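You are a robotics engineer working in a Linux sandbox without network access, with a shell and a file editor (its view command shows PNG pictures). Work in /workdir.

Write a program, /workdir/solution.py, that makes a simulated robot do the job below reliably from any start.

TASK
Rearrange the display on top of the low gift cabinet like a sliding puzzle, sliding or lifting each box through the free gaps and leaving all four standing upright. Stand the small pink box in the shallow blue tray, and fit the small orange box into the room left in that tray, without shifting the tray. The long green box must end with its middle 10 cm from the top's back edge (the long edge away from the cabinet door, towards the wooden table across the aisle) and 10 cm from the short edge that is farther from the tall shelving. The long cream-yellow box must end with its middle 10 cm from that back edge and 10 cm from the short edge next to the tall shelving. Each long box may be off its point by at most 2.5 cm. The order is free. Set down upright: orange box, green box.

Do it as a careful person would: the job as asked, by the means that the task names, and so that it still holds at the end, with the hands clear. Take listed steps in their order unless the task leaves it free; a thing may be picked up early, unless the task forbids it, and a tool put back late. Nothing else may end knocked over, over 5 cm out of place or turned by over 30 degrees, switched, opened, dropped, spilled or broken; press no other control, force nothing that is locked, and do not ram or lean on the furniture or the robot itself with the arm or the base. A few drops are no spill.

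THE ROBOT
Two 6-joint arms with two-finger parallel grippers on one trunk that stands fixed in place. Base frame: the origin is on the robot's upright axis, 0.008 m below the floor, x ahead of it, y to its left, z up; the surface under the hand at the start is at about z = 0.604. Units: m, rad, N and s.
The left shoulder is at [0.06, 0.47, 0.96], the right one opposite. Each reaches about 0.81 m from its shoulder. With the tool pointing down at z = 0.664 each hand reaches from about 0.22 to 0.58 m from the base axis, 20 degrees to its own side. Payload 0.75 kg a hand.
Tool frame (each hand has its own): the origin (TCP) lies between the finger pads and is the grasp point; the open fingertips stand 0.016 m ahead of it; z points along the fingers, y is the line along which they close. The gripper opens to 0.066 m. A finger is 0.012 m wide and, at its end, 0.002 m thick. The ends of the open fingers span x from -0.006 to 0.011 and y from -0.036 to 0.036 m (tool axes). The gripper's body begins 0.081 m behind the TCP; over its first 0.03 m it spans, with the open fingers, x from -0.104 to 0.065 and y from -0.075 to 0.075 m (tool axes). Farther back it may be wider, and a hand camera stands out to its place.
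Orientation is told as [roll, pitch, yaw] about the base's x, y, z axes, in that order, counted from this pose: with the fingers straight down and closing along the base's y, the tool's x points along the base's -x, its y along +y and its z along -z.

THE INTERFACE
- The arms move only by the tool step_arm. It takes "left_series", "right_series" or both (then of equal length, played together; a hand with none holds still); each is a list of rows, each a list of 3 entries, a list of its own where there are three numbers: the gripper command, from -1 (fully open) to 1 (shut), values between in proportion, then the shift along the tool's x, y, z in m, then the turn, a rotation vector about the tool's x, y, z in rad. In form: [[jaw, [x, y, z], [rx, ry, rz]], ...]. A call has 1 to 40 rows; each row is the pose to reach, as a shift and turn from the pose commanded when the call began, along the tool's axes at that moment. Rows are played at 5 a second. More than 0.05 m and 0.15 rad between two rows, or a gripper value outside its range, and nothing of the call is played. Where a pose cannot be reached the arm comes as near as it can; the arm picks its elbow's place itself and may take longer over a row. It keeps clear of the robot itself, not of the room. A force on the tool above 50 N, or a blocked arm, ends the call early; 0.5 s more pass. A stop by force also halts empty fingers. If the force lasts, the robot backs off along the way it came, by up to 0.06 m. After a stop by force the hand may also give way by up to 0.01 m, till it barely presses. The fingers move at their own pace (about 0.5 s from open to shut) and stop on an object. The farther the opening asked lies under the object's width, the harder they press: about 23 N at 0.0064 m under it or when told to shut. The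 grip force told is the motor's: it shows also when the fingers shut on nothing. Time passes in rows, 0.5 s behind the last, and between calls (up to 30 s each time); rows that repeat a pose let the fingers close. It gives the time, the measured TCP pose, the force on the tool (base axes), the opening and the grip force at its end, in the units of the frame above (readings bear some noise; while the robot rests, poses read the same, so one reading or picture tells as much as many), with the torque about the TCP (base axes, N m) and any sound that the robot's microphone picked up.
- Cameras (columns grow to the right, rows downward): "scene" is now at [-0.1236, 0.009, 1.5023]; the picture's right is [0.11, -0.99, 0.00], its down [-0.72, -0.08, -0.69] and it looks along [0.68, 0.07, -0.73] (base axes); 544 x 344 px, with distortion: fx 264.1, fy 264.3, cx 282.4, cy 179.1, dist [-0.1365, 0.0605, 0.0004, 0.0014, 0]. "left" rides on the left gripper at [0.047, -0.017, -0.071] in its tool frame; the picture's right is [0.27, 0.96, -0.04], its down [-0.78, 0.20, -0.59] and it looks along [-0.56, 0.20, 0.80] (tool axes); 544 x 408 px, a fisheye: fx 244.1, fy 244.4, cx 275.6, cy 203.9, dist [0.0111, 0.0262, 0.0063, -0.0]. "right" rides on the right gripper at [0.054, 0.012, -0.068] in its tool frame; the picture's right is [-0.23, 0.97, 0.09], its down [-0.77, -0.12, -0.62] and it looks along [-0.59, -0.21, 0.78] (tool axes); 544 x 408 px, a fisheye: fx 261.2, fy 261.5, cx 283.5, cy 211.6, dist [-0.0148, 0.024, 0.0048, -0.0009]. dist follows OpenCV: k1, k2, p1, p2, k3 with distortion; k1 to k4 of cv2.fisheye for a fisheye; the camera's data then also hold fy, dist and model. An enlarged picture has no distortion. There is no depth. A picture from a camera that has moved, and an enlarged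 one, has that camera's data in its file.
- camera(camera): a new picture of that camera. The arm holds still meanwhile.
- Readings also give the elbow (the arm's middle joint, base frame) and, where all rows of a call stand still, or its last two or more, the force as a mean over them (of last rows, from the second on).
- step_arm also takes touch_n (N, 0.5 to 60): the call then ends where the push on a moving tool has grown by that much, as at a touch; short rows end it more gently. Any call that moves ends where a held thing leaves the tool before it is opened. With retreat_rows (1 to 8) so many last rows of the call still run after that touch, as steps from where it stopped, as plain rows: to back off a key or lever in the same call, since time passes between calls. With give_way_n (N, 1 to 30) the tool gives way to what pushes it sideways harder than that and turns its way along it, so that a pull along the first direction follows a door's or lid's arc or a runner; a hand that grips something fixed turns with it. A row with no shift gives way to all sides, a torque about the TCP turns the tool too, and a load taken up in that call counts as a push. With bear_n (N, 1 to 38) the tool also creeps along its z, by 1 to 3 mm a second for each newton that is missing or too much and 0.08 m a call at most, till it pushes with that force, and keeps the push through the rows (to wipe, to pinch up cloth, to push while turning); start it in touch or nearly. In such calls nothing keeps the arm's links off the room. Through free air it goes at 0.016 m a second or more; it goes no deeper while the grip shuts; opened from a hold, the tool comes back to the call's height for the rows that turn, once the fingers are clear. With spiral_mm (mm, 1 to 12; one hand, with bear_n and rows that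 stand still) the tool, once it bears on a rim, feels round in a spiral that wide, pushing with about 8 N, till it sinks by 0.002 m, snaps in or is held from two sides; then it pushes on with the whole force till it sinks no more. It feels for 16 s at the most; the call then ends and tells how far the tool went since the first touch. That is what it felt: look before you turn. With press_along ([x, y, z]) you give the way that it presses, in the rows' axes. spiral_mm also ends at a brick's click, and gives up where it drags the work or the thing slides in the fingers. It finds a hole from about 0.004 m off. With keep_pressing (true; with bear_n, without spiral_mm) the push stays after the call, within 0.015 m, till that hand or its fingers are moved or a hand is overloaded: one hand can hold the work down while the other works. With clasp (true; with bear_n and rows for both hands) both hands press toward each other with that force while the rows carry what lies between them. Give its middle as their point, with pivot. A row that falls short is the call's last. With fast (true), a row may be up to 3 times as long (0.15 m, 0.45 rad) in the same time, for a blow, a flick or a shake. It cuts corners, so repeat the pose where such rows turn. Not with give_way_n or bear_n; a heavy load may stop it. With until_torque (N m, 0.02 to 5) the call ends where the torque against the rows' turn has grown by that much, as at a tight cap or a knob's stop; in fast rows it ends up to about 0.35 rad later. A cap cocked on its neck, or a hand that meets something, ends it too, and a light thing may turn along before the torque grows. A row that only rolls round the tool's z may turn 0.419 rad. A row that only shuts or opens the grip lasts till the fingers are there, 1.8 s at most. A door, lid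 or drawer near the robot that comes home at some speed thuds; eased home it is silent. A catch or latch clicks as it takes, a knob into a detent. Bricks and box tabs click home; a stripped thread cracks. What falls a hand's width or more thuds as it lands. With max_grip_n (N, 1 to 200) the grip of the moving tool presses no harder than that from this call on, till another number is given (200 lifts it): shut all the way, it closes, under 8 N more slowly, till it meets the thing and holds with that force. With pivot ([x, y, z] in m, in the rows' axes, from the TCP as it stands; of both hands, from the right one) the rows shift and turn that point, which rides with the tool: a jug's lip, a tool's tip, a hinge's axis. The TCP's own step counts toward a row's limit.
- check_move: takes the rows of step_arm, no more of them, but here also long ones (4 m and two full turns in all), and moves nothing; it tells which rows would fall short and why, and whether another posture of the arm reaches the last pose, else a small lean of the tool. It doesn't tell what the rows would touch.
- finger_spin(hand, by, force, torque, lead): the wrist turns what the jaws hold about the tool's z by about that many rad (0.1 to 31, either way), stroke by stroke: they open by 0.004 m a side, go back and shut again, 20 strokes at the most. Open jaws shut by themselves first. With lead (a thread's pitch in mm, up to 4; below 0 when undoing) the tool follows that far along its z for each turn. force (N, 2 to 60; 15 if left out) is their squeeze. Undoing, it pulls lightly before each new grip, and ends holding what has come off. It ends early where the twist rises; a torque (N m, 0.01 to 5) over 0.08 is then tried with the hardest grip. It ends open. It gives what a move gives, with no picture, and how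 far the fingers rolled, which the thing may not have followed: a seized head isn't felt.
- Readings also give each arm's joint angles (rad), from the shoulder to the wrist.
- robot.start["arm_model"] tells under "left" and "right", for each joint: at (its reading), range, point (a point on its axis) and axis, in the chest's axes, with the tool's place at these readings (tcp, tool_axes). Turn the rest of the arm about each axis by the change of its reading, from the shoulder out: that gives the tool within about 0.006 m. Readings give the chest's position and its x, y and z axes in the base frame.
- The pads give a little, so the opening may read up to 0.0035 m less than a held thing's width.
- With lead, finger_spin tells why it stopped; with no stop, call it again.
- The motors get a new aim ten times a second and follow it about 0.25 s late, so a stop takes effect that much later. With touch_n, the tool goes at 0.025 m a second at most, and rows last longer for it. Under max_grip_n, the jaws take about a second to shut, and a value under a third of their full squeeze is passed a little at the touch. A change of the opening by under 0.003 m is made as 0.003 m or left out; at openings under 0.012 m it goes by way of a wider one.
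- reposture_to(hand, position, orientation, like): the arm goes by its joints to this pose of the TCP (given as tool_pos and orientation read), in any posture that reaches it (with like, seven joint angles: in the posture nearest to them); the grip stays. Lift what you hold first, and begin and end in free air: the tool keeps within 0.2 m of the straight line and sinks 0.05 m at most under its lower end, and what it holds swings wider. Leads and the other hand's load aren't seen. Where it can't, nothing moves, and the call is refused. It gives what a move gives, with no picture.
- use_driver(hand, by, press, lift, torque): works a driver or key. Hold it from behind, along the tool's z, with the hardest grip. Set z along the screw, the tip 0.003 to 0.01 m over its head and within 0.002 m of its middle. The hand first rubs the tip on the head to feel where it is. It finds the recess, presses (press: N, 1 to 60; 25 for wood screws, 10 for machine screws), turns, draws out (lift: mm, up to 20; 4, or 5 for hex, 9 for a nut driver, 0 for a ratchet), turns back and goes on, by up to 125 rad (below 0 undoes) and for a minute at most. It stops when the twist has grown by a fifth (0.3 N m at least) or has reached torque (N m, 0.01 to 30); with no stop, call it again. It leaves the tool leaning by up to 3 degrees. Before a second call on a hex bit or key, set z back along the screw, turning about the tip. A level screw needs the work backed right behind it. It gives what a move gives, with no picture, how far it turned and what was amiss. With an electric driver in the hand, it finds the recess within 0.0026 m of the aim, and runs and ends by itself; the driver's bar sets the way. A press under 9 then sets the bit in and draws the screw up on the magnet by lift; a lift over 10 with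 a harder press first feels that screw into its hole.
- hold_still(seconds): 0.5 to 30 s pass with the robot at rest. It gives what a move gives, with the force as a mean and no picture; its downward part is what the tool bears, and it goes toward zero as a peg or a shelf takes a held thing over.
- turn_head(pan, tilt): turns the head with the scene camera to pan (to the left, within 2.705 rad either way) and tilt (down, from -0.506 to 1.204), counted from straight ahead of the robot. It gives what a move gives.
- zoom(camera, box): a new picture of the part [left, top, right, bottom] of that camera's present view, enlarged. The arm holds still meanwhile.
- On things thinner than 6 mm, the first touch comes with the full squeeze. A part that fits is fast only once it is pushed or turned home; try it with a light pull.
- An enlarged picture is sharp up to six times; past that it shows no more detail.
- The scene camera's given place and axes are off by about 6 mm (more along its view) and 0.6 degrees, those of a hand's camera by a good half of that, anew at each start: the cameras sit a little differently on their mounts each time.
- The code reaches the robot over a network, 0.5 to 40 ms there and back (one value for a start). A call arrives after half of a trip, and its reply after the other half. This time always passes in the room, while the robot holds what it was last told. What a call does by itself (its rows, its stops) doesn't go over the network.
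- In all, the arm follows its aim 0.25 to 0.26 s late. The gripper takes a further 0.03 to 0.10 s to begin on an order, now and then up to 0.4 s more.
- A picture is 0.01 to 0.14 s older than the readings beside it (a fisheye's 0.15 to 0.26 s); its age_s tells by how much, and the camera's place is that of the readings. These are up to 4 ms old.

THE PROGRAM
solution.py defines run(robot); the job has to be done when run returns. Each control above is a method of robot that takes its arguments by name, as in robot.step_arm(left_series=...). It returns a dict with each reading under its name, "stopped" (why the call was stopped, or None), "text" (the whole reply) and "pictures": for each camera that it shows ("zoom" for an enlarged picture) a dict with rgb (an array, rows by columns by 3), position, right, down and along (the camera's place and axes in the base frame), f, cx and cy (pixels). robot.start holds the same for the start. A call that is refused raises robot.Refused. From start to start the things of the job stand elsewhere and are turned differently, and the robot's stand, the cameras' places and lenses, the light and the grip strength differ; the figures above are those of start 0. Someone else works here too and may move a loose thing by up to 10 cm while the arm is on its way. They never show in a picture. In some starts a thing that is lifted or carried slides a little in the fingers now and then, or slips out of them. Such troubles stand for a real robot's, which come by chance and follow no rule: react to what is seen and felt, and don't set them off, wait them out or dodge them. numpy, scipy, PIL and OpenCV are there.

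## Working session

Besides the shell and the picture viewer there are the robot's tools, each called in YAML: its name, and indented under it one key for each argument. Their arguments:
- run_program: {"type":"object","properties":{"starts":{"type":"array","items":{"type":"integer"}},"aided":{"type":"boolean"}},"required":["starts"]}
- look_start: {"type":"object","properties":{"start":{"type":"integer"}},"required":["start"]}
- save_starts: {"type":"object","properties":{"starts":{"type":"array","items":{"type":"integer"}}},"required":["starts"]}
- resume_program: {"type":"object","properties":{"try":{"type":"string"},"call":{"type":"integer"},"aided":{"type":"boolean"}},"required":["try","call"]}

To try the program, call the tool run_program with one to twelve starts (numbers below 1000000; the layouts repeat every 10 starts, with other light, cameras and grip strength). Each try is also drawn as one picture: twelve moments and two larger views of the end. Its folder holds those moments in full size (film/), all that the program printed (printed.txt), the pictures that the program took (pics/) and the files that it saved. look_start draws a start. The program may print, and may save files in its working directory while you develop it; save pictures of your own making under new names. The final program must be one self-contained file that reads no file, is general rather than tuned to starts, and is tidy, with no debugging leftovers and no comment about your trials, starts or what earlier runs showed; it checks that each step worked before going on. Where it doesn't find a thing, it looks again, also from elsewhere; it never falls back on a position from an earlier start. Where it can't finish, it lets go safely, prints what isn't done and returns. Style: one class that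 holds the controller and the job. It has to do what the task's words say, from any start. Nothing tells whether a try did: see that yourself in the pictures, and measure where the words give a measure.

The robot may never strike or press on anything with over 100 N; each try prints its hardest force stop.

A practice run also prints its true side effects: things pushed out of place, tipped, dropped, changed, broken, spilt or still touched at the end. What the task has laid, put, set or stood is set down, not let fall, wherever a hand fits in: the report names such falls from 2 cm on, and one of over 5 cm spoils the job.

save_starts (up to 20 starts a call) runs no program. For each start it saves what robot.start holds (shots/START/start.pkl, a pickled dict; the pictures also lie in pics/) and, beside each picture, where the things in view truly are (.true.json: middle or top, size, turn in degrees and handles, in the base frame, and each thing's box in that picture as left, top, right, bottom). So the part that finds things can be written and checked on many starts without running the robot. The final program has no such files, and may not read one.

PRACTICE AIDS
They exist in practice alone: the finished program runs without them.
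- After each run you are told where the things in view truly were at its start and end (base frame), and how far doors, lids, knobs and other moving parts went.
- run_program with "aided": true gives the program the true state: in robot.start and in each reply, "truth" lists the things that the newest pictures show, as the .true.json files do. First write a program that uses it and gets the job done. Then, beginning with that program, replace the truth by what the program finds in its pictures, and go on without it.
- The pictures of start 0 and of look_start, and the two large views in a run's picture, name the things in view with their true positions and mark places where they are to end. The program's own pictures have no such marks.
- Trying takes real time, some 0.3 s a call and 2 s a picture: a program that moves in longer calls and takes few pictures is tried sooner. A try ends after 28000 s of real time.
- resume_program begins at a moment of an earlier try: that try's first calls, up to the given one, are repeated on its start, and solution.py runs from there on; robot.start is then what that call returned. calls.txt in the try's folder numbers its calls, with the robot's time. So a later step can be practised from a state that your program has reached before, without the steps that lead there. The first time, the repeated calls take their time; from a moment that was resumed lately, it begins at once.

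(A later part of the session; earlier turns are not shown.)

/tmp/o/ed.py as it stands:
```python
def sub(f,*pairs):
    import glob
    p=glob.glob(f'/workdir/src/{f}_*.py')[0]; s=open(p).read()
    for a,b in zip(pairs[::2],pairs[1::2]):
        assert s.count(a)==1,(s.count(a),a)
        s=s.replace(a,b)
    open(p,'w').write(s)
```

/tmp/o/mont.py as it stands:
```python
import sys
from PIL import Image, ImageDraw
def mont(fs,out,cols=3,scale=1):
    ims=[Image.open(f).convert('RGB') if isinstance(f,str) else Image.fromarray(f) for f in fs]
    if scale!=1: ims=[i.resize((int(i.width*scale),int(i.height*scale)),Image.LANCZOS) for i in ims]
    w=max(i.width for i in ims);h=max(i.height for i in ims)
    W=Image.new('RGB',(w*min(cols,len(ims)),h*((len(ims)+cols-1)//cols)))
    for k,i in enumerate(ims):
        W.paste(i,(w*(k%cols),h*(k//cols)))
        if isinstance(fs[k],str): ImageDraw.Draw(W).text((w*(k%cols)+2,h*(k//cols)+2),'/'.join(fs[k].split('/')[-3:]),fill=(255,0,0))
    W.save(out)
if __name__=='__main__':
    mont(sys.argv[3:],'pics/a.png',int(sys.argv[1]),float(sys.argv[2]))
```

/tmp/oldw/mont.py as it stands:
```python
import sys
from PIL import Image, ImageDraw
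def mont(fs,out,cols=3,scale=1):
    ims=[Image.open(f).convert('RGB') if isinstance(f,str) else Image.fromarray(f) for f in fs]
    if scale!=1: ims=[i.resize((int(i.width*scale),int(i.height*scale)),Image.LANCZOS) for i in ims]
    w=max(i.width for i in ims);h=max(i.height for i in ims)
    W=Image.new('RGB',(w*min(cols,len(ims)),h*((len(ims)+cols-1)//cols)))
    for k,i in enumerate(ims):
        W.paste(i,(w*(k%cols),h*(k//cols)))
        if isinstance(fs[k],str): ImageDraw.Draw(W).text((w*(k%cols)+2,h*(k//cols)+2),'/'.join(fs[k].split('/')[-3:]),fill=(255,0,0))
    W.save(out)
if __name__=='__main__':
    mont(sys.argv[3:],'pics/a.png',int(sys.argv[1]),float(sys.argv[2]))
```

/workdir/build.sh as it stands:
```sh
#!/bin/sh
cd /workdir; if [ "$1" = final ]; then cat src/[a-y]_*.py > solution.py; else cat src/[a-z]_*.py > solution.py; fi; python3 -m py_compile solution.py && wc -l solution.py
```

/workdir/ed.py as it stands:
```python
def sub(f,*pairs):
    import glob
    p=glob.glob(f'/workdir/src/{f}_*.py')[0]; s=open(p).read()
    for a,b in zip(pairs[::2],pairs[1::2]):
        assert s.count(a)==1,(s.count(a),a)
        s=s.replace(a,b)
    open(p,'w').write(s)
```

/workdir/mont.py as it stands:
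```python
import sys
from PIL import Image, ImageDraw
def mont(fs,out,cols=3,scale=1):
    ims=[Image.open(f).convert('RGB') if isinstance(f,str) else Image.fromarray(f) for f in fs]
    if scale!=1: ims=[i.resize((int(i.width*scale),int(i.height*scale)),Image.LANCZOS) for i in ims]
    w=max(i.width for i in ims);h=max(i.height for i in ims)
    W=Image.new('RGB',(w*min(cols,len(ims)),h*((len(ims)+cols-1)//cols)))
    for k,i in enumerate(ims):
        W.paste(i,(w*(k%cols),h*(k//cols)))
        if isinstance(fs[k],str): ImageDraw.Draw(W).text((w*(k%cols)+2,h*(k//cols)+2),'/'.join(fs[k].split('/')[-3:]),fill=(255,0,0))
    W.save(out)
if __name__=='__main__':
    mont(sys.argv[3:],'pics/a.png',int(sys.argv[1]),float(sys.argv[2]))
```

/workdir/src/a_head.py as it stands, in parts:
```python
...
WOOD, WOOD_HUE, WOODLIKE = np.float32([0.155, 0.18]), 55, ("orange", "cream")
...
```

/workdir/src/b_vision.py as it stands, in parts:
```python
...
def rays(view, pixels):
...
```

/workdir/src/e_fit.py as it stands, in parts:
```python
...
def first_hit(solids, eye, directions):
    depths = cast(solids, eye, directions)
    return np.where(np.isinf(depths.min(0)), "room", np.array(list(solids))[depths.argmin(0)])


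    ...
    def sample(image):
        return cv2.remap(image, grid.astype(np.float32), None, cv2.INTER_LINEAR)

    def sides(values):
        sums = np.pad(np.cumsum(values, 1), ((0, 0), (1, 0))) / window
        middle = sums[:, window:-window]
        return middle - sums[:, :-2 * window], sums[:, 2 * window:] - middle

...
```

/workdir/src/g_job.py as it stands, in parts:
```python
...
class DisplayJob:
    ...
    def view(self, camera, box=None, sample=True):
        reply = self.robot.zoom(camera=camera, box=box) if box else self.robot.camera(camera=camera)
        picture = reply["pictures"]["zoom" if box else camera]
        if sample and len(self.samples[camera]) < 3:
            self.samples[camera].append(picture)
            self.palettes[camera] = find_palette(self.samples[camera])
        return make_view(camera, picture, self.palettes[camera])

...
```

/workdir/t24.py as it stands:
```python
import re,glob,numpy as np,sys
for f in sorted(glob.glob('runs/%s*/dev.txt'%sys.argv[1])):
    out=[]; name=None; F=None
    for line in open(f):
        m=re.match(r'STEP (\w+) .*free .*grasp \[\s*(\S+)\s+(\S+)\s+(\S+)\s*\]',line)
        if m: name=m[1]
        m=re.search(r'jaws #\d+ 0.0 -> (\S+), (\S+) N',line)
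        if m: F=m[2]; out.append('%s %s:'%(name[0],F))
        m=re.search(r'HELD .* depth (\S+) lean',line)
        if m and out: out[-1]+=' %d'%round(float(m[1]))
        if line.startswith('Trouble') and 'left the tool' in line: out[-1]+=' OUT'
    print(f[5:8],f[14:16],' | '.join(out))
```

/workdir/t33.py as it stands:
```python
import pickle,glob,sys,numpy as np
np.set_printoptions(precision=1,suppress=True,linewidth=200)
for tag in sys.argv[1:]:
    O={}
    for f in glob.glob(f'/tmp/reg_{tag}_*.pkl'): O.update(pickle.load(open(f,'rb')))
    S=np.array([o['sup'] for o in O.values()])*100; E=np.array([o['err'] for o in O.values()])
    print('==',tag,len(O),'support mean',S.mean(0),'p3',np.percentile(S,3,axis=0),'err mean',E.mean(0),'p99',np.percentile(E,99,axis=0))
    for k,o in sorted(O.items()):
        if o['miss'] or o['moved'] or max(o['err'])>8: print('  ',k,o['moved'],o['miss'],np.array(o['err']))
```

View /workdir/pics/a.png

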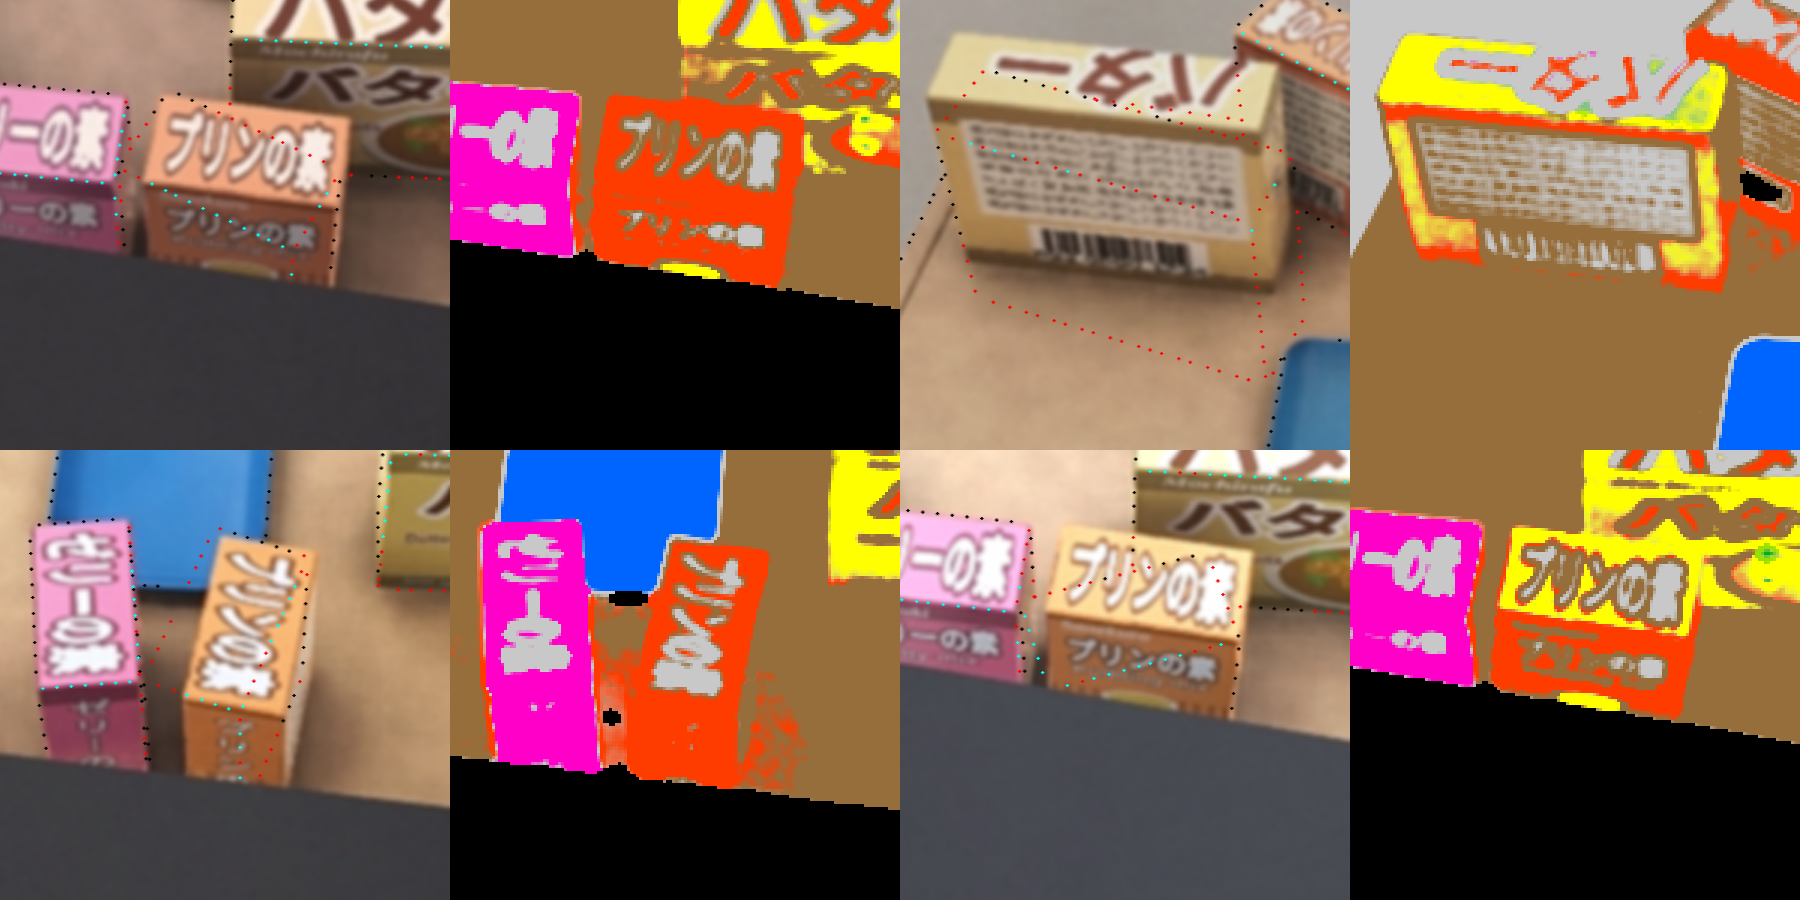

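```bash
cd /workdir && grep MOVED runs/040*/dev.txt | sed 's/#.*MOVED/MOVED/' && python3 - <<'E'
from ed import sub
sub('a','WOOD, WOOD_HUE, WOODLIKE = np.float32([0.155, 0.18]), 55, ("orange", "cream")','WOOD, WOOD_HUE = np.float32([0.155, 0.18]), 55')
sub('e','''    # In bright light a box may look like the wood, which misleads only where wood is behind it.
    pale = (edge.behind != "cabinet")[:, None] * sample(view.maps["cabinet"]) if edge.name in WOODLIKE else 0
    inside, spill = sides(sample(view.maps[edge.name]) + pale)
''','''    inside, spill = sides(sample(view.maps[edge.name]) + edge.woodless[:, None] * sample(view.maps["cabinet"]))
''','''    beyond = rays(view, pixels[index] + 3 * normal[index]) @ camera[:3, :3].T
''','''    beyond, within = (rays(view, pixels[index] + offset * normal[index]) @ camera[:3, :3].T for offset in (3, -10))
    behind, woodless = first_hit(solids, camera[:3, 3], beyond), np.zeros(len(index), bool)
    if name == "orange":
        # Its top may look like the wood, so that colour counts as its own in front of the floor and the tray.
        woodless = np.isin([behind, first_hit(others, camera[:3, 3], within)], ("room", "tray")).all(0)
''','''crease=faces[index] == 2,
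                           behind=first_hit(solids, camera[:3, 3], beyond))''','''crease=faces[index] == 2, behind=behind, woodless=woodless)''')
E
export OMP_NUM_THREADS=1 OPENBLAS_NUM_THREADS=1
(cd /tmp/oldw; python3 t15.py 0 4 > /tmp/s_old.txt 2>&1) & python3 t15.py 0 4 > /tmp/s_new.txt 2>&1; wait; tail -n 20 /tmp/s_old.txt /tmp/s_new.txt
(python3 t32.py D 0 2 & python3 t32.py D 1 2; wait) 2>&1 | tail -5; python3 t33.py D
(python3 t34.py 0 2 > /tmp/m0.txt & python3 t34.py 1 2 > /tmp/m1.txt; wait); cat /tmp/m0.txt /tmp/m1.txt
```

```text
runs/040_start200456/dev.txt:  look1 MOVED [('orange', 12)] MISSING [] 
runs/040_start64/dev.txt:  look1 MOVED [('pink', 13), ('orange', 12), ('cream', 13)] MISSING [] 
runs/040_start9188/dev.txt:  look1 MOVED [('orange', 45)] MISSING [] 
==> /tmp/s_old.txt <==
0 36 [] {'cream': array([-13.5,  11.6, -21.2])} 1.00 0.75
1 36 [] {'cream': array([-12.5,  11.2, -20.8])} 0.99 0.74
2 12 [] {'orange': array([-38. ,   1.4,  -7.9])} 0.96 0.85
3 12 [] {'orange': array([ 62.7, -18.5,  86.7])} 0.82 0.69
4 128

==> /tmp/s_new.txt <==
1 36 [] {'cream': array([-16.4,  11.8, -20.3])} 1.00 0.76
2 12 [] {'orange': array([42.8,  1.5, -2.4])} 0.96 0.83
3 12 [] {'orange': array([ 62.2, -20. ,  84.8])} 0.82 0.71
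3 128
Still running in the background as job /tmp/bash_jobs.1000/4f4a7c32b051 (pid 13775).
```

```bash
cd /workdir && tail -n +16 /tmp/bash_jobs.1000/4f4a7c32b051/stdout; cat /tmp/bash_jobs.1000/4f4a7c32b051/stderr; grep -h "look[01] " runs/037_start9188/dev.txt runs/040_start9188/dev.txt | sed 's/slack \[[^]]*\]//' | cut -c1-200
```

```text
== D 486 support mean [97.4 88.7 87.5 84.7 83.3 73.9] p3 [91.4 52.4 64.8 58.7 55.4 43.9] err mean [0.9 0.7 1.  1.3 1.5] p99 [2.4 2.1 3.4 3.4 3.9]
   ('022_start37', 21) [] [] [ 0.8  1.7 21.3  1.8  2. ]
   ('022_start37', 26) [] [] [ 0.2  2.  20.1  1.4  2.3]
   ('022_start37', 31) [] [] [ 0.9  1.  22.1  1.1  3. ]
   ('022_start37', 36) [] [] [ 1.3  0.7 23.5  1.   3.4]
   ('023_start41', 6) ['cream'] [] [0.6 1.1 0.9 0.  2.6]
   ('024_start49', 21) ['pink'] [] [0.6 2.1 0.  1.  0.6]
   ('025_start53', 1) ['tray', 'pink', 'orange', 'green', 'cream'] [] [1.5 1.1 1.3 3.6 1.9]
   ('025_start57', 36) ['pink'] [] [0.3 1.2 2.7 1.9 0.5]
   ('026_start53', 1) ['tray', 'pink', 'orange', 'green', 'cream'] [] [1.6 0.7 1.4 3.3 2.3]
   ('027_start64', 1) ['pink', 'cream'] [] [0.6 0.7 1.5 1.6 2.7]
   ('027_start64', 11) ['cream'] [] [ 1.5  0.8  0.5  0.8 15.1]
   ('029_start2411', 1) ['tray'] [] [0.4 1.  0.5 0.6 0.7]
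   ('036_start2411', 1) ['tray', 'green'] [] [0.4 1.  0.4 0.7 0.5]
Counter({'ok': 84})
027_start67 15 cream 57 wrong [] 10
Counter({'ok': 83, 'wrong': 1})
  look0 #21 t16 cpu0.7 cab 79/86 tra 100/49 pin 70/47 ora 48/49 gre 94/75 cre 32/75    ERR pink [4.4 0.  0.2] tilt 0 ERR cream [-0.4  4.  -0.3] tilt 0
  look1 #24 t20 cpu2.5 cab 86/153 tra 100/86 pin 84/73 ora 65/83 gre 95/83 cre 58/129  hand 94/232   
  look0 #21 t18 cpu1.4 cab 78/85 tra 100/49 pin 60/45 ora 75/29 gre 94/75 cre 43/73    ERR orange [-40.1  10.8   0. ] tilt 0
  look1 #24 t23 cpu5.1 cab 88/154 tra 100/85 pin 82/73 ora 64/85 gre 96/83 cre 65/129  hand 93/232  MOVED [('orange', 45)] MISSING [] 
```

```bash
cd /workdir && ./build.sh final && diff old/solution_038.py solution.py; awk 'length>120' solution.py | wc -l; grep -n "open(\|pickle\|truth\|import " solution.py; cp solution.py old/solution_041.py
```

```text
1348 solution.py
214c214
<     excess = warmth - np.interp(light, (0.5, 0.8, 1.0), (2.0, 1.7, 1.45))
---
>     excess = warmth - np.interp(light, (0.5, 0.8, 1.0, 1.15), (2.0, 1.65, 1.32, 1.2))
218c218
<               * ramp(warmth, 0.35, 0.65) * ramp(excess, 0.15, -0.15))
---
>               * ramp(warmth, 0.35, 0.65) * ramp(excess, 0.12, -0.12))
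487c487,491
<     beyond = rays(view, pixels[index] + 3 * normal[index]) @ camera[:3, :3].T
---
>     beyond, within = (rays(view, pixels[index] + offset * normal[index]) @ camera[:3, :3].T for offset in (3, -10))
>     behind, woodless = first_hit(solids, camera[:3, 3], beyond), np.zeros(len(index), bool)
>     if name == "orange":
>         # Its top may look like the wood, so that colour counts as its own in front of the floor and the tray.
>         woodless = np.isin([behind, first_hit(others, camera[:3, 3], within)], ("room", "tray")).all(0)
489,490c493
<                            normal=normal[index], crease=faces[index] == 2,
<                            behind=first_hit(solids, camera[:3, 3], beyond))
---
>                            normal=normal[index], crease=faces[index] == 2, behind=behind, woodless=woodless)
508c511
<     inside, spill = sides(sample(view.maps[edge.name]))
---
>     inside, spill = sides(sample(view.maps[edge.name]) + edge.woodless[:, None] * sample(view.maps["cabinet"]))
655c658
<     by_outline = merit(*new_backing) - merit(*backing)
---
>     by_outline = merit(*new_backing) - merit(*support(fit(belief, views, (2,), [name])[1]))
1156c1159
<         """Updates the belief from the head's and the active hand's picture; tells whether all is as it was."""
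---
>         """Updates the belief from the head's and the active hand's picture; gives the things that moved or are gone."""
1160c1163
<         return not self.missing and all(displacement(before, self.belief, name) < 0.012 for name in standing)
---
>         return [name for name in standing if name in self.missing or displacement(before, self.belief, name) > 0.012]
1178,1179c1181,1187
<     def check_scene(self):
<         if not self.look():
---
>     def check_scene(self, move):
>         """Looks, and gives up the step if a thing is missing or if one that matters to it has moved."""
>         moved = self.look()
>         hand = carry(foot(self.belief, move.name) @ move.grasp, np.vstack(gripper_points(self.gap(move.arm))))
>         box = carry(solid(self.belief, move.name), RING)
>         room = clearance(np.vstack([hand, box]), [solid(self.belief, name) for name in moved])
>         if self.missing or move.name in moved or move.anchor in moved or room < 0.02:
1191c1199
<             self.check_scene()
---
>             self.check_scene(move)
1206c1214
<         self.check_scene()
---
>         self.check_scene(move)
1264c1272
<             if not self.look() or self.trips < 3 or not self.arrived(move):
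---
>             if self.look() or self.trips < 3 or not self.arrived(move):
0
7:import heapq
8:import itertools
9:from types import SimpleNamespace
11:import cv2
12:import numpy as np
13:from scipy import ndimage
14:from scipy.spatial.transform import Rotation
```

run_program:
  starts: [131617,9188,12,36]

```text
start 131617: the program ran to its end; ended at 236 s after 143 calls; force stops 0; side effects: none; picture: runs/041_start131617/film.png
truly, at the start (base frame, m): jelly mix box middle [0.376, 0.211, 0.654], turned -102.0 degrees; coin dish middle [0.57, 0.153, 0.607], turned -79.0 degrees; pudding mix box middle [0.373, 0.108, 0.654], turned -74.0 degrees; butter biscuits box middle [0.472, -0.048, 0.659], turned -86.0 degrees; gift cabinet top top [0.472, 0.12, 0.6], turned -87.0 degrees; matcha wafers box middle [0.446, 0.35, 0.659], turned -87.0 degrees
truly, at the end (base frame, m): jelly mix box middle [0.576, 0.119, 0.657], turned -169.0 degrees; coin dish middle [0.571, 0.153, 0.607], turned -79.0 degrees; pudding mix box middle [0.563, 0.193, 0.657], turned 11.0 degrees; butter biscuits box middle [0.537, -0.076, 0.659], turned -117.0 degrees; gift cabinet top top [0.472, 0.12, 0.6], turned -87.0 degrees; matcha wafers box middle [0.519, 0.313, 0.659], turned -132.0 degrees
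truly, parts that move: gift cabinet door turns from 0 (shut) to 105 (open) degrees: 0 at the start, 0 to 0 on the way, 0 at the end

start 9188: the program ran to its end; ended at 315 s after 151 calls; force stops 0; side effects: none; picture: runs/041_start9188/film.png
truly, at the start (base frame, m): jelly mix box middle [0.327, -0.035, 0.638], turned -82.0 degrees; coin dish middle [0.498, -0.095, 0.593], turned 173.0 degrees; pudding mix box middle [0.333, -0.127, 0.638], turned -94.0 degrees; butter biscuits box middle [0.41, -0.288, 0.643], turned -95.0 degrees; gift cabinet top top [0.464, -0.088, 0.586], turned -89.0 degrees; matcha wafers box middle [0.44, 0.122, 0.643], turned -88.0 degrees; bath salts pouch middle [0.717, -0.615, 0.823], turned -88.0 degrees; tissues box middle [0.729, -0.662, 1.021], turned -88.0 degrees
truly, at the end (base frame, m): jelly mix box middle [0.528, -0.099, 0.642], turned -97.0 degrees; coin dish middle [0.499, -0.095, 0.593], turned 173.0 degrees; pudding mix box middle [0.457, -0.091, 0.642], turned -97.0 degrees; butter biscuits box middle [0.518, -0.269, 0.643], turned -89.0 degrees; gift cabinet top top [0.464, -0.088, 0.586], turned -89.0 degrees; matcha wafers box middle [0.508, 0.096, 0.643], turned -89.0 degrees
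truly, parts that move: gift cabinet door turns from 0 (shut) to 105 (open) degrees: 0 at the start, 0 to 0 on the way, 0 at the end

start 12: the program ran to its end; ended at 293 s after 174 calls; force stops 0; side effects: none; picture: runs/041_start12/film.png
truly, at the start (base frame, m): jelly mix box middle [0.295, 0.174, 0.643], turned -86.0 degrees; coin dish middle [0.5, 0.107, 0.597], turned 76.0 degrees; pudding mix box middle [0.302, 0.08, 0.643], turned -89.0 degrees; butter biscuits box middle [0.382, 0.018, 0.648], turned -83.0 degrees; gift cabinet top top [0.427, 0.129, 0.59], turned -86.0 degrees; matcha wafers box middle [0.374, 0.314, 0.648], turned -92.0 degrees
truly, at the end (base frame, m): jelly mix box middle [0.511, 0.147, 0.647], turned -14.0 degrees; coin dish middle [0.5, 0.107, 0.597], turned 76.0 degrees; pudding mix box middle [0.49, 0.06, 0.647], turned -13.0 degrees; butter biscuits box middle [0.494, -0.053, 0.648], turned -162.0 degrees; gift cabinet top top [0.427, 0.129, 0.59], turned -86.0 degrees; matcha wafers box middle [0.473, 0.319, 0.648], turned -86.0 degrees
truly, parts that move: gift cabinet door turns from 0 (shut) to 105 (open) degrees: 0 at the start, 0 to 0 on the way, 0 at the end
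Trouble: the cream box isn't in the fingers

start 36: the program ran to its end; ended at 262 s after 148 calls; force stops 0; side effects: none; picture: runs/041_start36/film.png
truly, at the start (base frame, m): jelly mix box middle [0.538, -0.484, 0.713], turned -29.0 degrees; coin dish middle [0.43, -0.337, 0.661], turned -123.0 degrees; pudding mix box middle [0.632, -0.369, 0.713], turned 29.0 degrees; butter biscuits box middle [0.645, -0.245, 0.718], turned 54.0 degrees; gift cabinet top top [0.478, -0.356, 0.654], turned 51.0 degrees; matcha wafers box middle [0.418, -0.567, 0.718], turned 68.0 degrees
truly, at the end (base frame, m): jelly mix box middle [0.403, -0.376, 0.717], turned -33.0 degrees; coin dish middle [0.43, -0.337, 0.661], turned -123.0 degrees; pudding mix box middle [0.455, -0.297, 0.717], turned -33.0 degrees; butter biscuits box middle [0.563, -0.142, 0.718], turned 51.0 degrees; gift cabinet top top [0.478, -0.356, 0.654], turned 51.0 degrees; matcha wafers box middle [0.287, -0.483, 0.718], turned 51.0 degrees
truly, parts that move: gift cabinet door turns from 0 (shut) to 105 (open) degrees: 0 at the start, 0 to 0 on the way, 0 at the end
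```

```bash
cd /workdir && cut -c1-200 runs/041_start12/calls.txt | grep -n -i "reposture\|left the\|stop" | head; sed -n '20,30p' runs/041_start12/calls.txt | cut -c1-200; ls runs/041_start12/pics | grep png | tr '\n' ' '; python3 t24.py 022_start12
```

```text
2:2 1.7 s reposture_to
5:5 3.8 s reposture_to
106:106 189.0 s reposture_to
20 16.8 s camera
21 16.9 s zoom
22 20.2 s step_arm
23 20.2 s zoom
24 20.2 s camera
25 29.7 s step_arm
26 29.7 s zoom
27 29.8 s camera
28 37.0 s step_arm
29 39.2 s step_arm
30 40.3 s step_arm
000_left.png 000_right.png 000_scene.png 001_left.png 003_left.png 004_right.png 006_right.png 008_scene.png 010_scene.png 011_zoom.png 013_scene.png 014_zoom.png 016_scene.png 018_scene.png 020_scene.png 021_zoom.png 023_zoom.png 024_left.png 027_zoom.png 028_left.png 034_zoom.png 035_left.png 039_zoom.png 040_left.png 044_zoom.png 045_left.png 048_zoom.png 049_left.png 052_zoom.png 053_left.png 056_zoom.png 057_left.png 063_zoom.png 064_left.png 067_zoom.png 068_left.png 073_zoom.png 074_left.png 076_zoom.png 077_left.png 081_zoom.png 082_left.png 085_zoom.png 086_left.png 088_zoom.png 089_left.png 095_zoom.png 096_left.png 100_zoom.png 101_right.png 107_zoom.png 108_right.png 113_zoom.png 114_right.png 118_zoom.png 119_right.png 124_zoom.png 125_right.png 128_zoom.png 129_right.png 133_zoom.png 134_right.png 138_zoom.png 139_right.png 145_zoom.png 146_right.png 148_zoom.png 149_right.png 151_zoom.png 152_right.png 158_zoom.png 159_right.png 163_zoom.png 164_left.png 171_zoom.png 172_left.png 175_zoom.png 176_left.png 179_zoom.png 180_left.png 183_zoom.png 184_left.png 186_zoom.png 187_left.png 189_zoom.png 190_left.png 196_zoom.png 197_left.png 199_zoom.png 022 12 p 5.1: 20 20 19 | g 6.3: 19 19 19 | c 7.2: 20 26 13 13 | o 6.4: 20 20 20 | c 7.9: 17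 17 17
```

View /workdir/runs/041_start12/film.png

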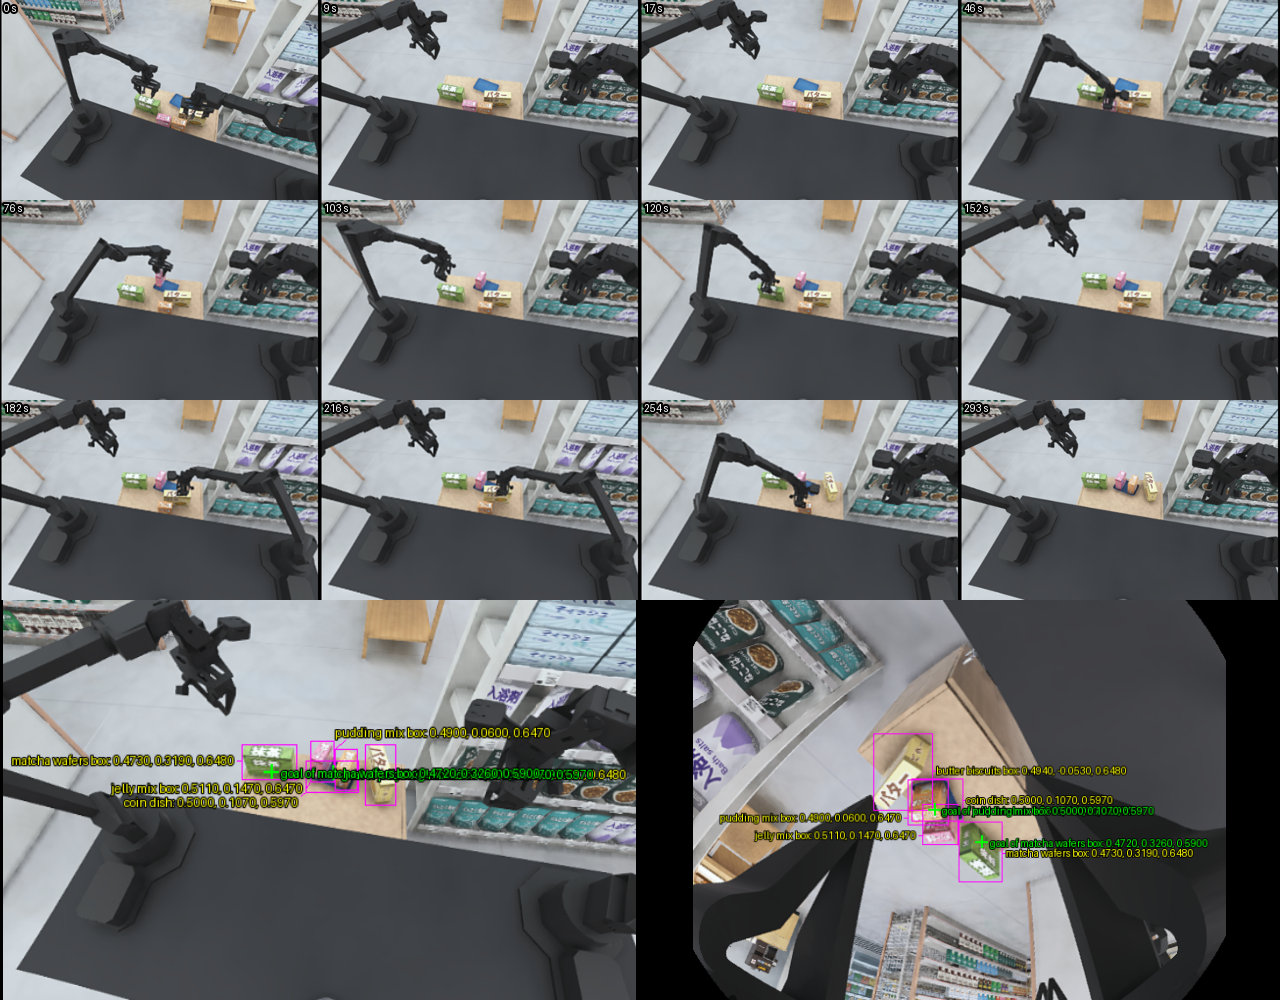

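```bash
cd /workdir && sed -n '96,122p' runs/041_start12/calls.txt | tr '\n' ';'; python3 - <<'E'
from mont import mont
import numpy as np
from PIL import Image
P='runs/041_start12/pics/'
mont([np.array(Image.open(P+n+'.png').convert('RGB')) for n in '113_zoom 118_zoom 128_zoom 133_zoom 114_right 119_right 129_right 134_right'.split()],'pics/a.png',4,.85)
E
grep -A14 -m1 "STEP cream" runs/022_start12/dev.txt | grep "jaws\|HELD" | cut -c1-250; grep -h -A40 "STEP cream.*free" runs/0[34]*/dev.txt | grep "jaws #[0-9]* 0.0" | awk '{print $5,$6}' | sort -n | uniq | tail -12 | tr '\n' ';'
```

```text
96 173.1 s step_arm;97 173.1 s zoom;98 173.2 s camera;99 178.1 s step_arm;100 181.6 s step_arm;101 181.6 s zoom;102 181.7 s camera;103 184.4 s step_arm;104 185.7 s step_arm;105 188.3 s step_arm;106 189.0 s reposture_to;107 189.1 s zoom;108 189.1 s camera;109 194.0 s step_arm;110 194.1 s zoom;111 194.1 s camera;112 197.6 s step_arm;113 199.7 s step_arm;114 200.8 s step_arm;115 200.8 s zoom;116 200.9 s camera;117 204.0 s step_arm;118 205.1 s step_arm;119 205.2 s zoom;120 205.2 s camera;121 209.6 s step_arm;122 210.8 s step_arm;      jaws #99 61.9 -> 63.1, 0.0 N
      jaws #107 0.0 -> 47.5, 7.2 N
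  look22 #110 t230 cpu0.9 cab 97/76 tra 95/24 pin 91/23 ora 98/69 gre 80/84 cre 55/111  hand 61/126 slack [-0.3 -0.2  0.  -1.2  1.6  0.6] HELD [ 1.3 -0.6] depth 20.2 lean -19.5 side -0.0 twist 0.0 gap 0.6  
47.4, 11.0;47.6, 10.2;47.6, 10.5;50.2, 10.3;50.2, 9.4;50.4, 9.9;50.6, 10.2;50.7, 10.3;50.7, 9.6;51.8, 10.8;52.0, 9.7;52.4, 9.8;
```

View /workdir/pics/a.png

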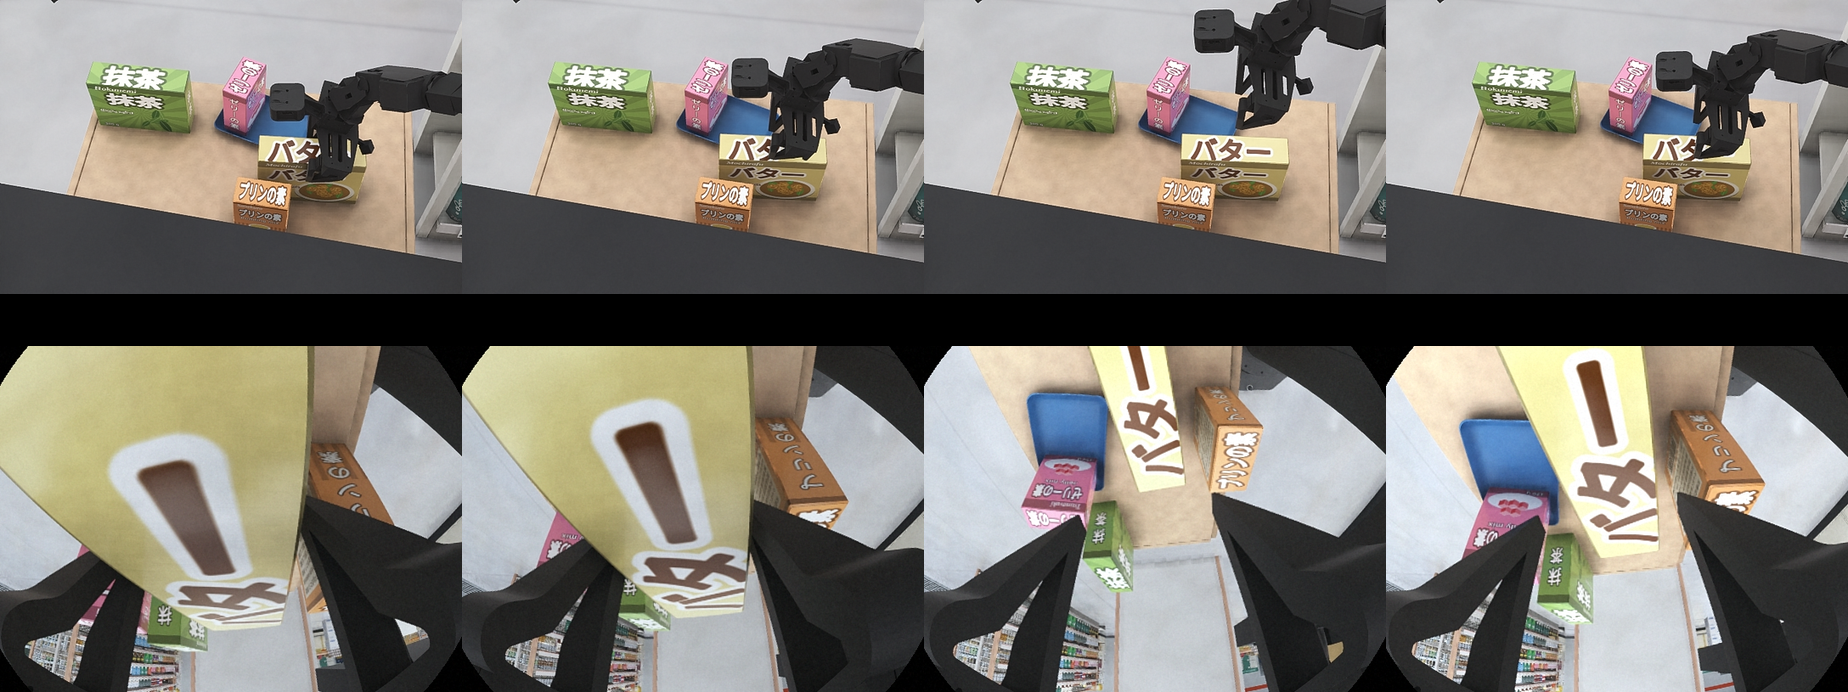

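run_program:
  starts: [301130,312241,323352,334463,345574,356685,367796,378807,389918,391029,402137,413246]

```text
start 301130: the program ran to its end; ended at 245 s after 135 calls; force stops 0; side effects: none; picture: runs/042_start301130/film.png
truly, at the start (base frame, m): jelly mix box middle [0.332, 0.122, 0.657], turned -93.0 degrees; coin dish middle [0.464, 0.086, 0.611], turned -179.0 degrees; pudding mix box middle [0.334, 0.014, 0.657], turned -83.0 degrees; butter biscuits box middle [0.348, -0.137, 0.662], turned -72.0 degrees; gift cabinet top top [0.43, 0.094, 0.604], turned -89.0 degrees; matcha wafers box middle [0.31, 0.278, 0.662], turned -89.0 degrees
truly, at the end (base frame, m): jelly mix box middle [0.422, 0.085, 0.661], turned -89.0 degrees; coin dish middle [0.464, 0.086, 0.611], turned -179.0 degrees; pudding mix box middle [0.496, 0.086, 0.661], turned -89.0 degrees; butter biscuits box middle [0.489, -0.093, 0.662], turned -89.0 degrees; gift cabinet top top [0.43, 0.094, 0.604], turned -89.0 degrees; matcha wafers box middle [0.482, 0.282, 0.662], turned -89.0 degrees
truly, parts that move: gift cabinet door turns from 0 (shut) to 105 (open) degrees: 0 at the start, 0 to 0 on the way, 0 at the end

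start 312241: the program ran to its end; ended at 269 s after 141 calls; force stops 0; side effects: none; picture: runs/042_start312241/film.png
truly, at the start (base frame, m): jelly mix box middle [0.328, 0.144, 0.629], turned -21.0 degrees; coin dish middle [0.51, 0.101, 0.584], turned 94.0 degrees; pudding mix box middle [0.326, 0.048, 0.629], turned -11.0 degrees; butter biscuits box middle [0.378, -0.093, 0.634], turned -84.0 degrees; gift cabinet top top [0.433, 0.094, 0.578], turned -92.0 degrees; matcha wafers box middle [0.381, 0.278, 0.634], turned -103.0 degrees
truly, at the end (base frame, m): jelly mix box middle [0.507, 0.142, 0.633], turned 4.0 degrees; coin dish middle [0.51, 0.101, 0.584], turned 94.0 degrees; pudding mix box middle [0.496, 0.073, 0.633], turned -86.0 degrees; butter biscuits box middle [0.476, -0.087, 0.634], turned -92.0 degrees; gift cabinet top top [0.433, 0.094, 0.578], turned -92.0 degrees; matcha wafers box middle [0.487, 0.272, 0.634], turned -92.0 degrees
truly, parts that move: gift cabinet door turns from 0 (shut) to 105 (open) degrees: 0 at the start, 0 to 0 on the way, 0 at the end

start 323352: the program ran to its end; ended at 262 s after 144 calls; force stops 0; side effects: none; picture: runs/042_start323352/film.png
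truly, at the start (base frame, m): jelly mix box middle [0.295, 0.174, 0.643], turned -86.0 degrees; coin dish middle [0.5, 0.107, 0.597], turned 76.0 degrees; pudding mix box middle [0.302, 0.08, 0.643], turned -89.0 degrees; butter biscuits box middle [0.382, 0.018, 0.648], turned -83.0 degrees; gift cabinet top top [0.427, 0.129, 0.59], turned -86.0 degrees; matcha wafers box middle [0.374, 0.314, 0.648], turned -92.0 degrees
truly, at the end (base frame, m): jelly mix box middle [0.509, 0.149, 0.647], turned -14.0 degrees; coin dish middle [0.5, 0.107, 0.597], turned 76.0 degrees; pudding mix box middle [0.492, 0.07, 0.647], turned -14.0 degrees; butter biscuits box middle [0.493, -0.054, 0.648], turned -161.0 degrees; gift cabinet top top [0.427, 0.129, 0.59], turned -86.0 degrees; matcha wafers box middle [0.468, 0.322, 0.648], turned -86.0 degrees
truly, parts that move: gift cabinet door turns from 0 (shut) to 105 (open) degrees: 0 at the start, 0 to 0 on the way, 0 at the end

start 334463: the program ran to its end; ended at 225 s after 136 calls; force stops 0; side effects: none; picture: runs/042_start334463/film.png
truly, at the start (base frame, m): jelly mix box middle [0.393, -0.013, 0.629], turned -89.0 degrees; coin dish middle [0.511, -0.061, 0.584], turned 165.0 degrees; pudding mix box middle [0.346, -0.124, 0.629], turned 56.0 degrees; butter biscuits box middle [0.44, -0.254, 0.634], turned -91.0 degrees; gift cabinet top top [0.472, -0.033, 0.578], turned -90.0 degrees; matcha wafers box middle [0.409, 0.185, 0.634], turned -84.0 degrees; bath salts pouch middle [0.72, -0.556, 0.811], turned -105.0 degrees; tissues box middle [0.72, -0.605, 1.007], turned -89.0 degrees; tissues box middle [0.72, -0.605, 1.063], turned -90.0 degrees
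truly, at the end (base frame, m): jelly mix box middle [0.535, -0.067, 0.633], turned -105.0 degrees; coin dish middle [0.511, -0.06, 0.584], turned 165.0 degrees; pudding mix box middle [0.467, -0.048, 0.633], turned -105.0 degrees; butter biscuits box middle [0.522, -0.218, 0.634], turned -90.0 degrees; gift cabinet top top [0.472, -0.033, 0.578], turned -90.0 degrees; matcha wafers box middle [0.522, 0.149, 0.634], turned -75.0 degrees
truly, parts that move: gift cabinet door turns from 0 (shut) to 105 (open) degrees: 0 at the start, 0 to 0 on the way, 0 at the end

start 345574: the program ran to its end; ended at 233 s after 137 calls; force stops 0; side effects: none; picture: runs/042_start345574/film.png
truly, at the start (base frame, m): jelly mix box middle [0.613, 0.416, 0.695], turned 118.0 degrees; coin dish middle [0.497, 0.45, 0.645], turned 78.0 degrees; pudding mix box middle [0.638, 0.537, 0.695], turned -16.0 degrees; butter biscuits box middle [0.543, 0.649, 0.7], turned 82.0 degrees; gift cabinet top top [0.514, 0.454, 0.638], turned 86.0 degrees; matcha wafers box middle [0.544, 0.242, 0.7], turned 78.0 degrees
truly, at the end (base frame, m): jelly mix box middle [0.486, 0.405, 0.699], turned 168.0 degrees; coin dish middle [0.496, 0.45, 0.645], turned 78.0 degrees; pudding mix box middle [0.506, 0.495, 0.699], turned -13.0 degrees; butter biscuits box middle [0.466, 0.668, 0.7], turned 86.0 degrees; matcha wafers box middle [0.435, 0.25, 0.7], turned 86.0 degrees
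truly, parts that move: gift cabinet door turns from 0 (shut) to 105 (open) degrees: 0 at the start, 0 to 0 on the way, 0 at the end

start 356685: the program ran to its end; ended at 239 s after 142 calls; force stops 0; side effects: none; picture: runs/042_start356685/film.png
truly, at the start (base frame, m): jelly mix box middle [0.304, 0.114, 0.647], turned 105.0 degrees; coin dish middle [0.508, 0.089, 0.602], turned -165.0 degrees; pudding mix box middle [0.325, -0.068, 0.647], turned -124.0 degrees; butter biscuits box middle [0.42, -0.149, 0.652], turned -85.0 degrees; gift cabinet top top [0.422, 0.067, 0.595], turned -86.0 degrees; matcha wafers box middle [0.355, 0.203, 0.652], turned -72.0 degrees
truly, at the end (base frame, m): jelly mix box middle [0.464, 0.078, 0.651], turned 105.0 degrees; coin dish middle [0.508, 0.089, 0.602], turned -165.0 degrees; pudding mix box middle [0.538, 0.098, 0.651], turned -75.0 degrees; butter biscuits box middle [0.488, -0.111, 0.652], turned -86.0 degrees; gift cabinet top top [0.422, 0.067, 0.595], turned -86.0 degrees; matcha wafers box middle [0.458, 0.254, 0.652], turned -86.0 degrees
truly, parts that move: gift cabinet door turns from 0 (shut) to 105 (open) degrees: 0 at the start, 0 to 0 on the way, 0 at the end

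start 367796: the program ran to its end; ended at 240 s after 140 calls; force stops 0; side effects: none; picture: runs/042_start367796/film.png
truly, at the start (base frame, m): jelly mix box middle [0.538, -0.484, 0.713], turned -29.0 degrees; coin dish middle [0.43, -0.337, 0.661], turned -123.0 degrees; pudding mix box middle [0.632, -0.369, 0.713], turned 29.0 degrees; butter biscuits box middle [0.645, -0.245, 0.718], turned 54.0 degrees; gift cabinet top top [0.478, -0.356, 0.654], turned 51.0 degrees; matcha wafers box middle [0.418, -0.567, 0.718], turned 68.0 degrees
truly, at the end (base frame, m): jelly mix box middle [0.405, -0.376, 0.717], turned -33.0 degrees; coin dish middle [0.43, -0.337, 0.661], turned -123.0 degrees; pudding mix box middle [0.455, -0.296, 0.717], turned -33.0 degrees; butter biscuits box middle [0.562, -0.142, 0.718], turned 51.0 degrees; gift cabinet top top [0.478, -0.356, 0.654], turned 51.0 degrees; matcha wafers box middle [0.286, -0.483, 0.718], turned 51.0 degrees
truly, parts that move: gift cabinet door turns from 0 (shut) to 105 (open) degrees: 0 at the start, 0 to 0 on the way, 0 at the end

start 378807: the program ran to its end; ended at 268 s after 142 calls; force stops 0; side effects: none; picture: runs/042_start378807/film.png
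truly, at the start (base frame, m): jelly mix box middle [0.376, 0.211, 0.654], turned -102.0 degrees; coin dish middle [0.57, 0.153, 0.607], turned -79.0 degrees; pudding mix box middle [0.373, 0.108, 0.654], turned -74.0 degrees; butter biscuits box middle [0.472, -0.048, 0.659], turned -86.0 degrees; gift cabinet top top [0.472, 0.12, 0.6], turned -87.0 degrees; matcha wafers box middle [0.446, 0.35, 0.659], turned -87.0 degrees
truly, at the end (base frame, m): jelly mix box middle [0.578, 0.115, 0.658], turned -169.0 degrees; coin dish middle [0.57, 0.153, 0.607], turned -79.0 degrees; pudding mix box middle [0.56, 0.195, 0.658], turned 11.0 degrees; butter biscuits box middle [0.535, -0.067, 0.659], turned -102.0 degrees; gift cabinet top top [0.472, 0.12, 0.6], turned -87.0 degrees; matcha wafers box middle [0.517, 0.313, 0.659], turned -132.0 degrees
truly, parts that move: gift cabinet door turns from 0 (shut) to 105 (open) degrees: 0 at the start, 0 to 0 on the way, 0 at the end

start 389918: the program ran to its end; ended at 292 s after 159 calls; force stops 0; side effects: none; picture: runs/042_start389918/film.png
truly, at the start (base frame, m): jelly mix box middle [0.327, -0.035, 0.638], turned -82.0 degrees; coin dish middle [0.498, -0.095, 0.593], turned 173.0 degrees; pudding mix box middle [0.333, -0.127, 0.638], turned -94.0 degrees; butter biscuits box middle [0.41, -0.288, 0.643], turned -95.0 degrees; gift cabinet top top [0.464, -0.088, 0.586], turned -89.0 degrees; matcha wafers box middle [0.44, 0.122, 0.643], turned -88.0 degrees; bath salts pouch middle [0.717, -0.615, 0.823], turned -88.0 degrees
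truly, at the end (base frame, m): jelly mix box middle [0.458, -0.09, 0.642], turned -97.0 degrees; coin dish middle [0.498, -0.095, 0.593], turned 173.0 degrees; pudding mix box middle [0.533, -0.1, 0.642], turned -96.0 degrees; butter biscuits box middle [0.52, -0.27, 0.643], turned -88.0 degrees; gift cabinet top top [0.464, -0.088, 0.586], turned -89.0 degrees; matcha wafers box middle [0.51, 0.097, 0.643], turned -89.0 degrees
truly, parts that move: gift cabinet door turns from 0 (shut) to 105 (open) degrees: 0 at the start, 0 to 0 on the way, 0 at the end
Trouble: the cream box isn't in the fingers

start 391029: the program ran to its end; ended at 258 s after 135 calls; force stops 0; side effects: none; picture: runs/042_start391029/film.png
truly, at the start (base frame, m): jelly mix box middle [0.328, 0.136, 0.623], turned -168.0 degrees; coin dish middle [0.471, 0.126, 0.578], turned 4.0 degrees; pudding mix box middle [0.327, 0.066, 0.623], turned 177.0 degrees; butter biscuits box middle [0.444, -0.059, 0.628], turned -84.0 degrees; gift cabinet top top [0.427, 0.095, 0.572], turned -85.0 degrees; matcha wafers box middle [0.289, 0.291, 0.628], turned -83.0 degrees
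truly, at the end (base frame, m): jelly mix box middle [0.506, 0.127, 0.627], turned -86.0 degrees; coin dish middle [0.47, 0.126, 0.578], turned 4.0 degrees; pudding mix box middle [0.431, 0.123, 0.627], turned 94.0 degrees; butter biscuits box middle [0.489, -0.081, 0.628], turned -100.0 degrees; gift cabinet top top [0.427, 0.095, 0.572], turned -85.0 degrees; matcha wafers box middle [0.461, 0.278, 0.628], turned -85.0 degrees
truly, parts that move: gift cabinet door turns from 0 (shut) to 105 (open) degrees: 0 at the start, 0 to 0 on the way, 0 at the end

start 402137: the program ran to its end; ended at 254 s after 140 calls; force stops 0; side effects: none; picture: runs/042_start402137/film.png
truly, at the start (base frame, m): jelly mix box middle [0.376, 0.211, 0.654], turned -102.0 degrees; coin dish middle [0.57, 0.153, 0.607], turned -79.0 degrees; pudding mix box middle [0.373, 0.108, 0.654], turned -74.0 degrees; butter biscuits box middle [0.472, -0.048, 0.659], turned -86.0 degrees; gift cabinet top top [0.472, 0.12, 0.6], turned -87.0 degrees; matcha wafers box middle [0.446, 0.35, 0.659], turned -87.0 degrees
truly, at the end (base frame, m): jelly mix box middle [0.576, 0.121, 0.658], turned -169.0 degrees; coin dish middle [0.571, 0.153, 0.607], turned -79.0 degrees; pudding mix box middle [0.564, 0.194, 0.658], turned 11.0 degrees; butter biscuits box middle [0.535, -0.068, 0.659], turned -117.0 degrees; gift cabinet top top [0.472, 0.12, 0.6], turned -87.0 degrees; matcha wafers box middle [0.518, 0.312, 0.659], turned -132.0 degrees
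truly, parts that move: gift cabinet door turns from 0 (shut) to 105 (open) degrees: 0 at the start, 0 to 0 on the way, 0 at the end

start 413246: the program ran to its end; ended at 225 s after 143 calls; force stops 0; side effects: none; picture: runs/042_start413246/film.png
truly, at the start (base frame, m): jelly mix box middle [0.538, -0.484, 0.713], turned -29.0 degrees; coin dish middle [0.43, -0.337, 0.661], turned -123.0 degrees; pudding mix box middle [0.632, -0.369, 0.713], turned 29.0 degrees; butter biscuits box middle [0.645, -0.245, 0.718], turned 54.0 degrees; gift cabinet top top [0.478, -0.356, 0.654], turned 51.0 degrees; matcha wafers box middle [0.418, -0.567, 0.718], turned 68.0 degrees
truly, at the end (base frame, m): jelly mix box middle [0.405, -0.376, 0.717], turned -33.0 degrees; coin dish middle [0.429, -0.337, 0.661], turned -123.0 degrees; pudding mix box middle [0.454, -0.297, 0.717], turned -33.0 degrees; butter biscuits box middle [0.563, -0.141, 0.718], turned 51.0 degrees; gift cabinet top top [0.478, -0.356, 0.654], turned 51.0 degrees; matcha wafers box middle [0.285, -0.482, 0.718], turned 51.0 degrees
truly, parts that move: gift cabinet door turns from 0 (shut) to 105 (open) degrees: 0 at the start, 0 to 0 on the way, 0 at the end
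```

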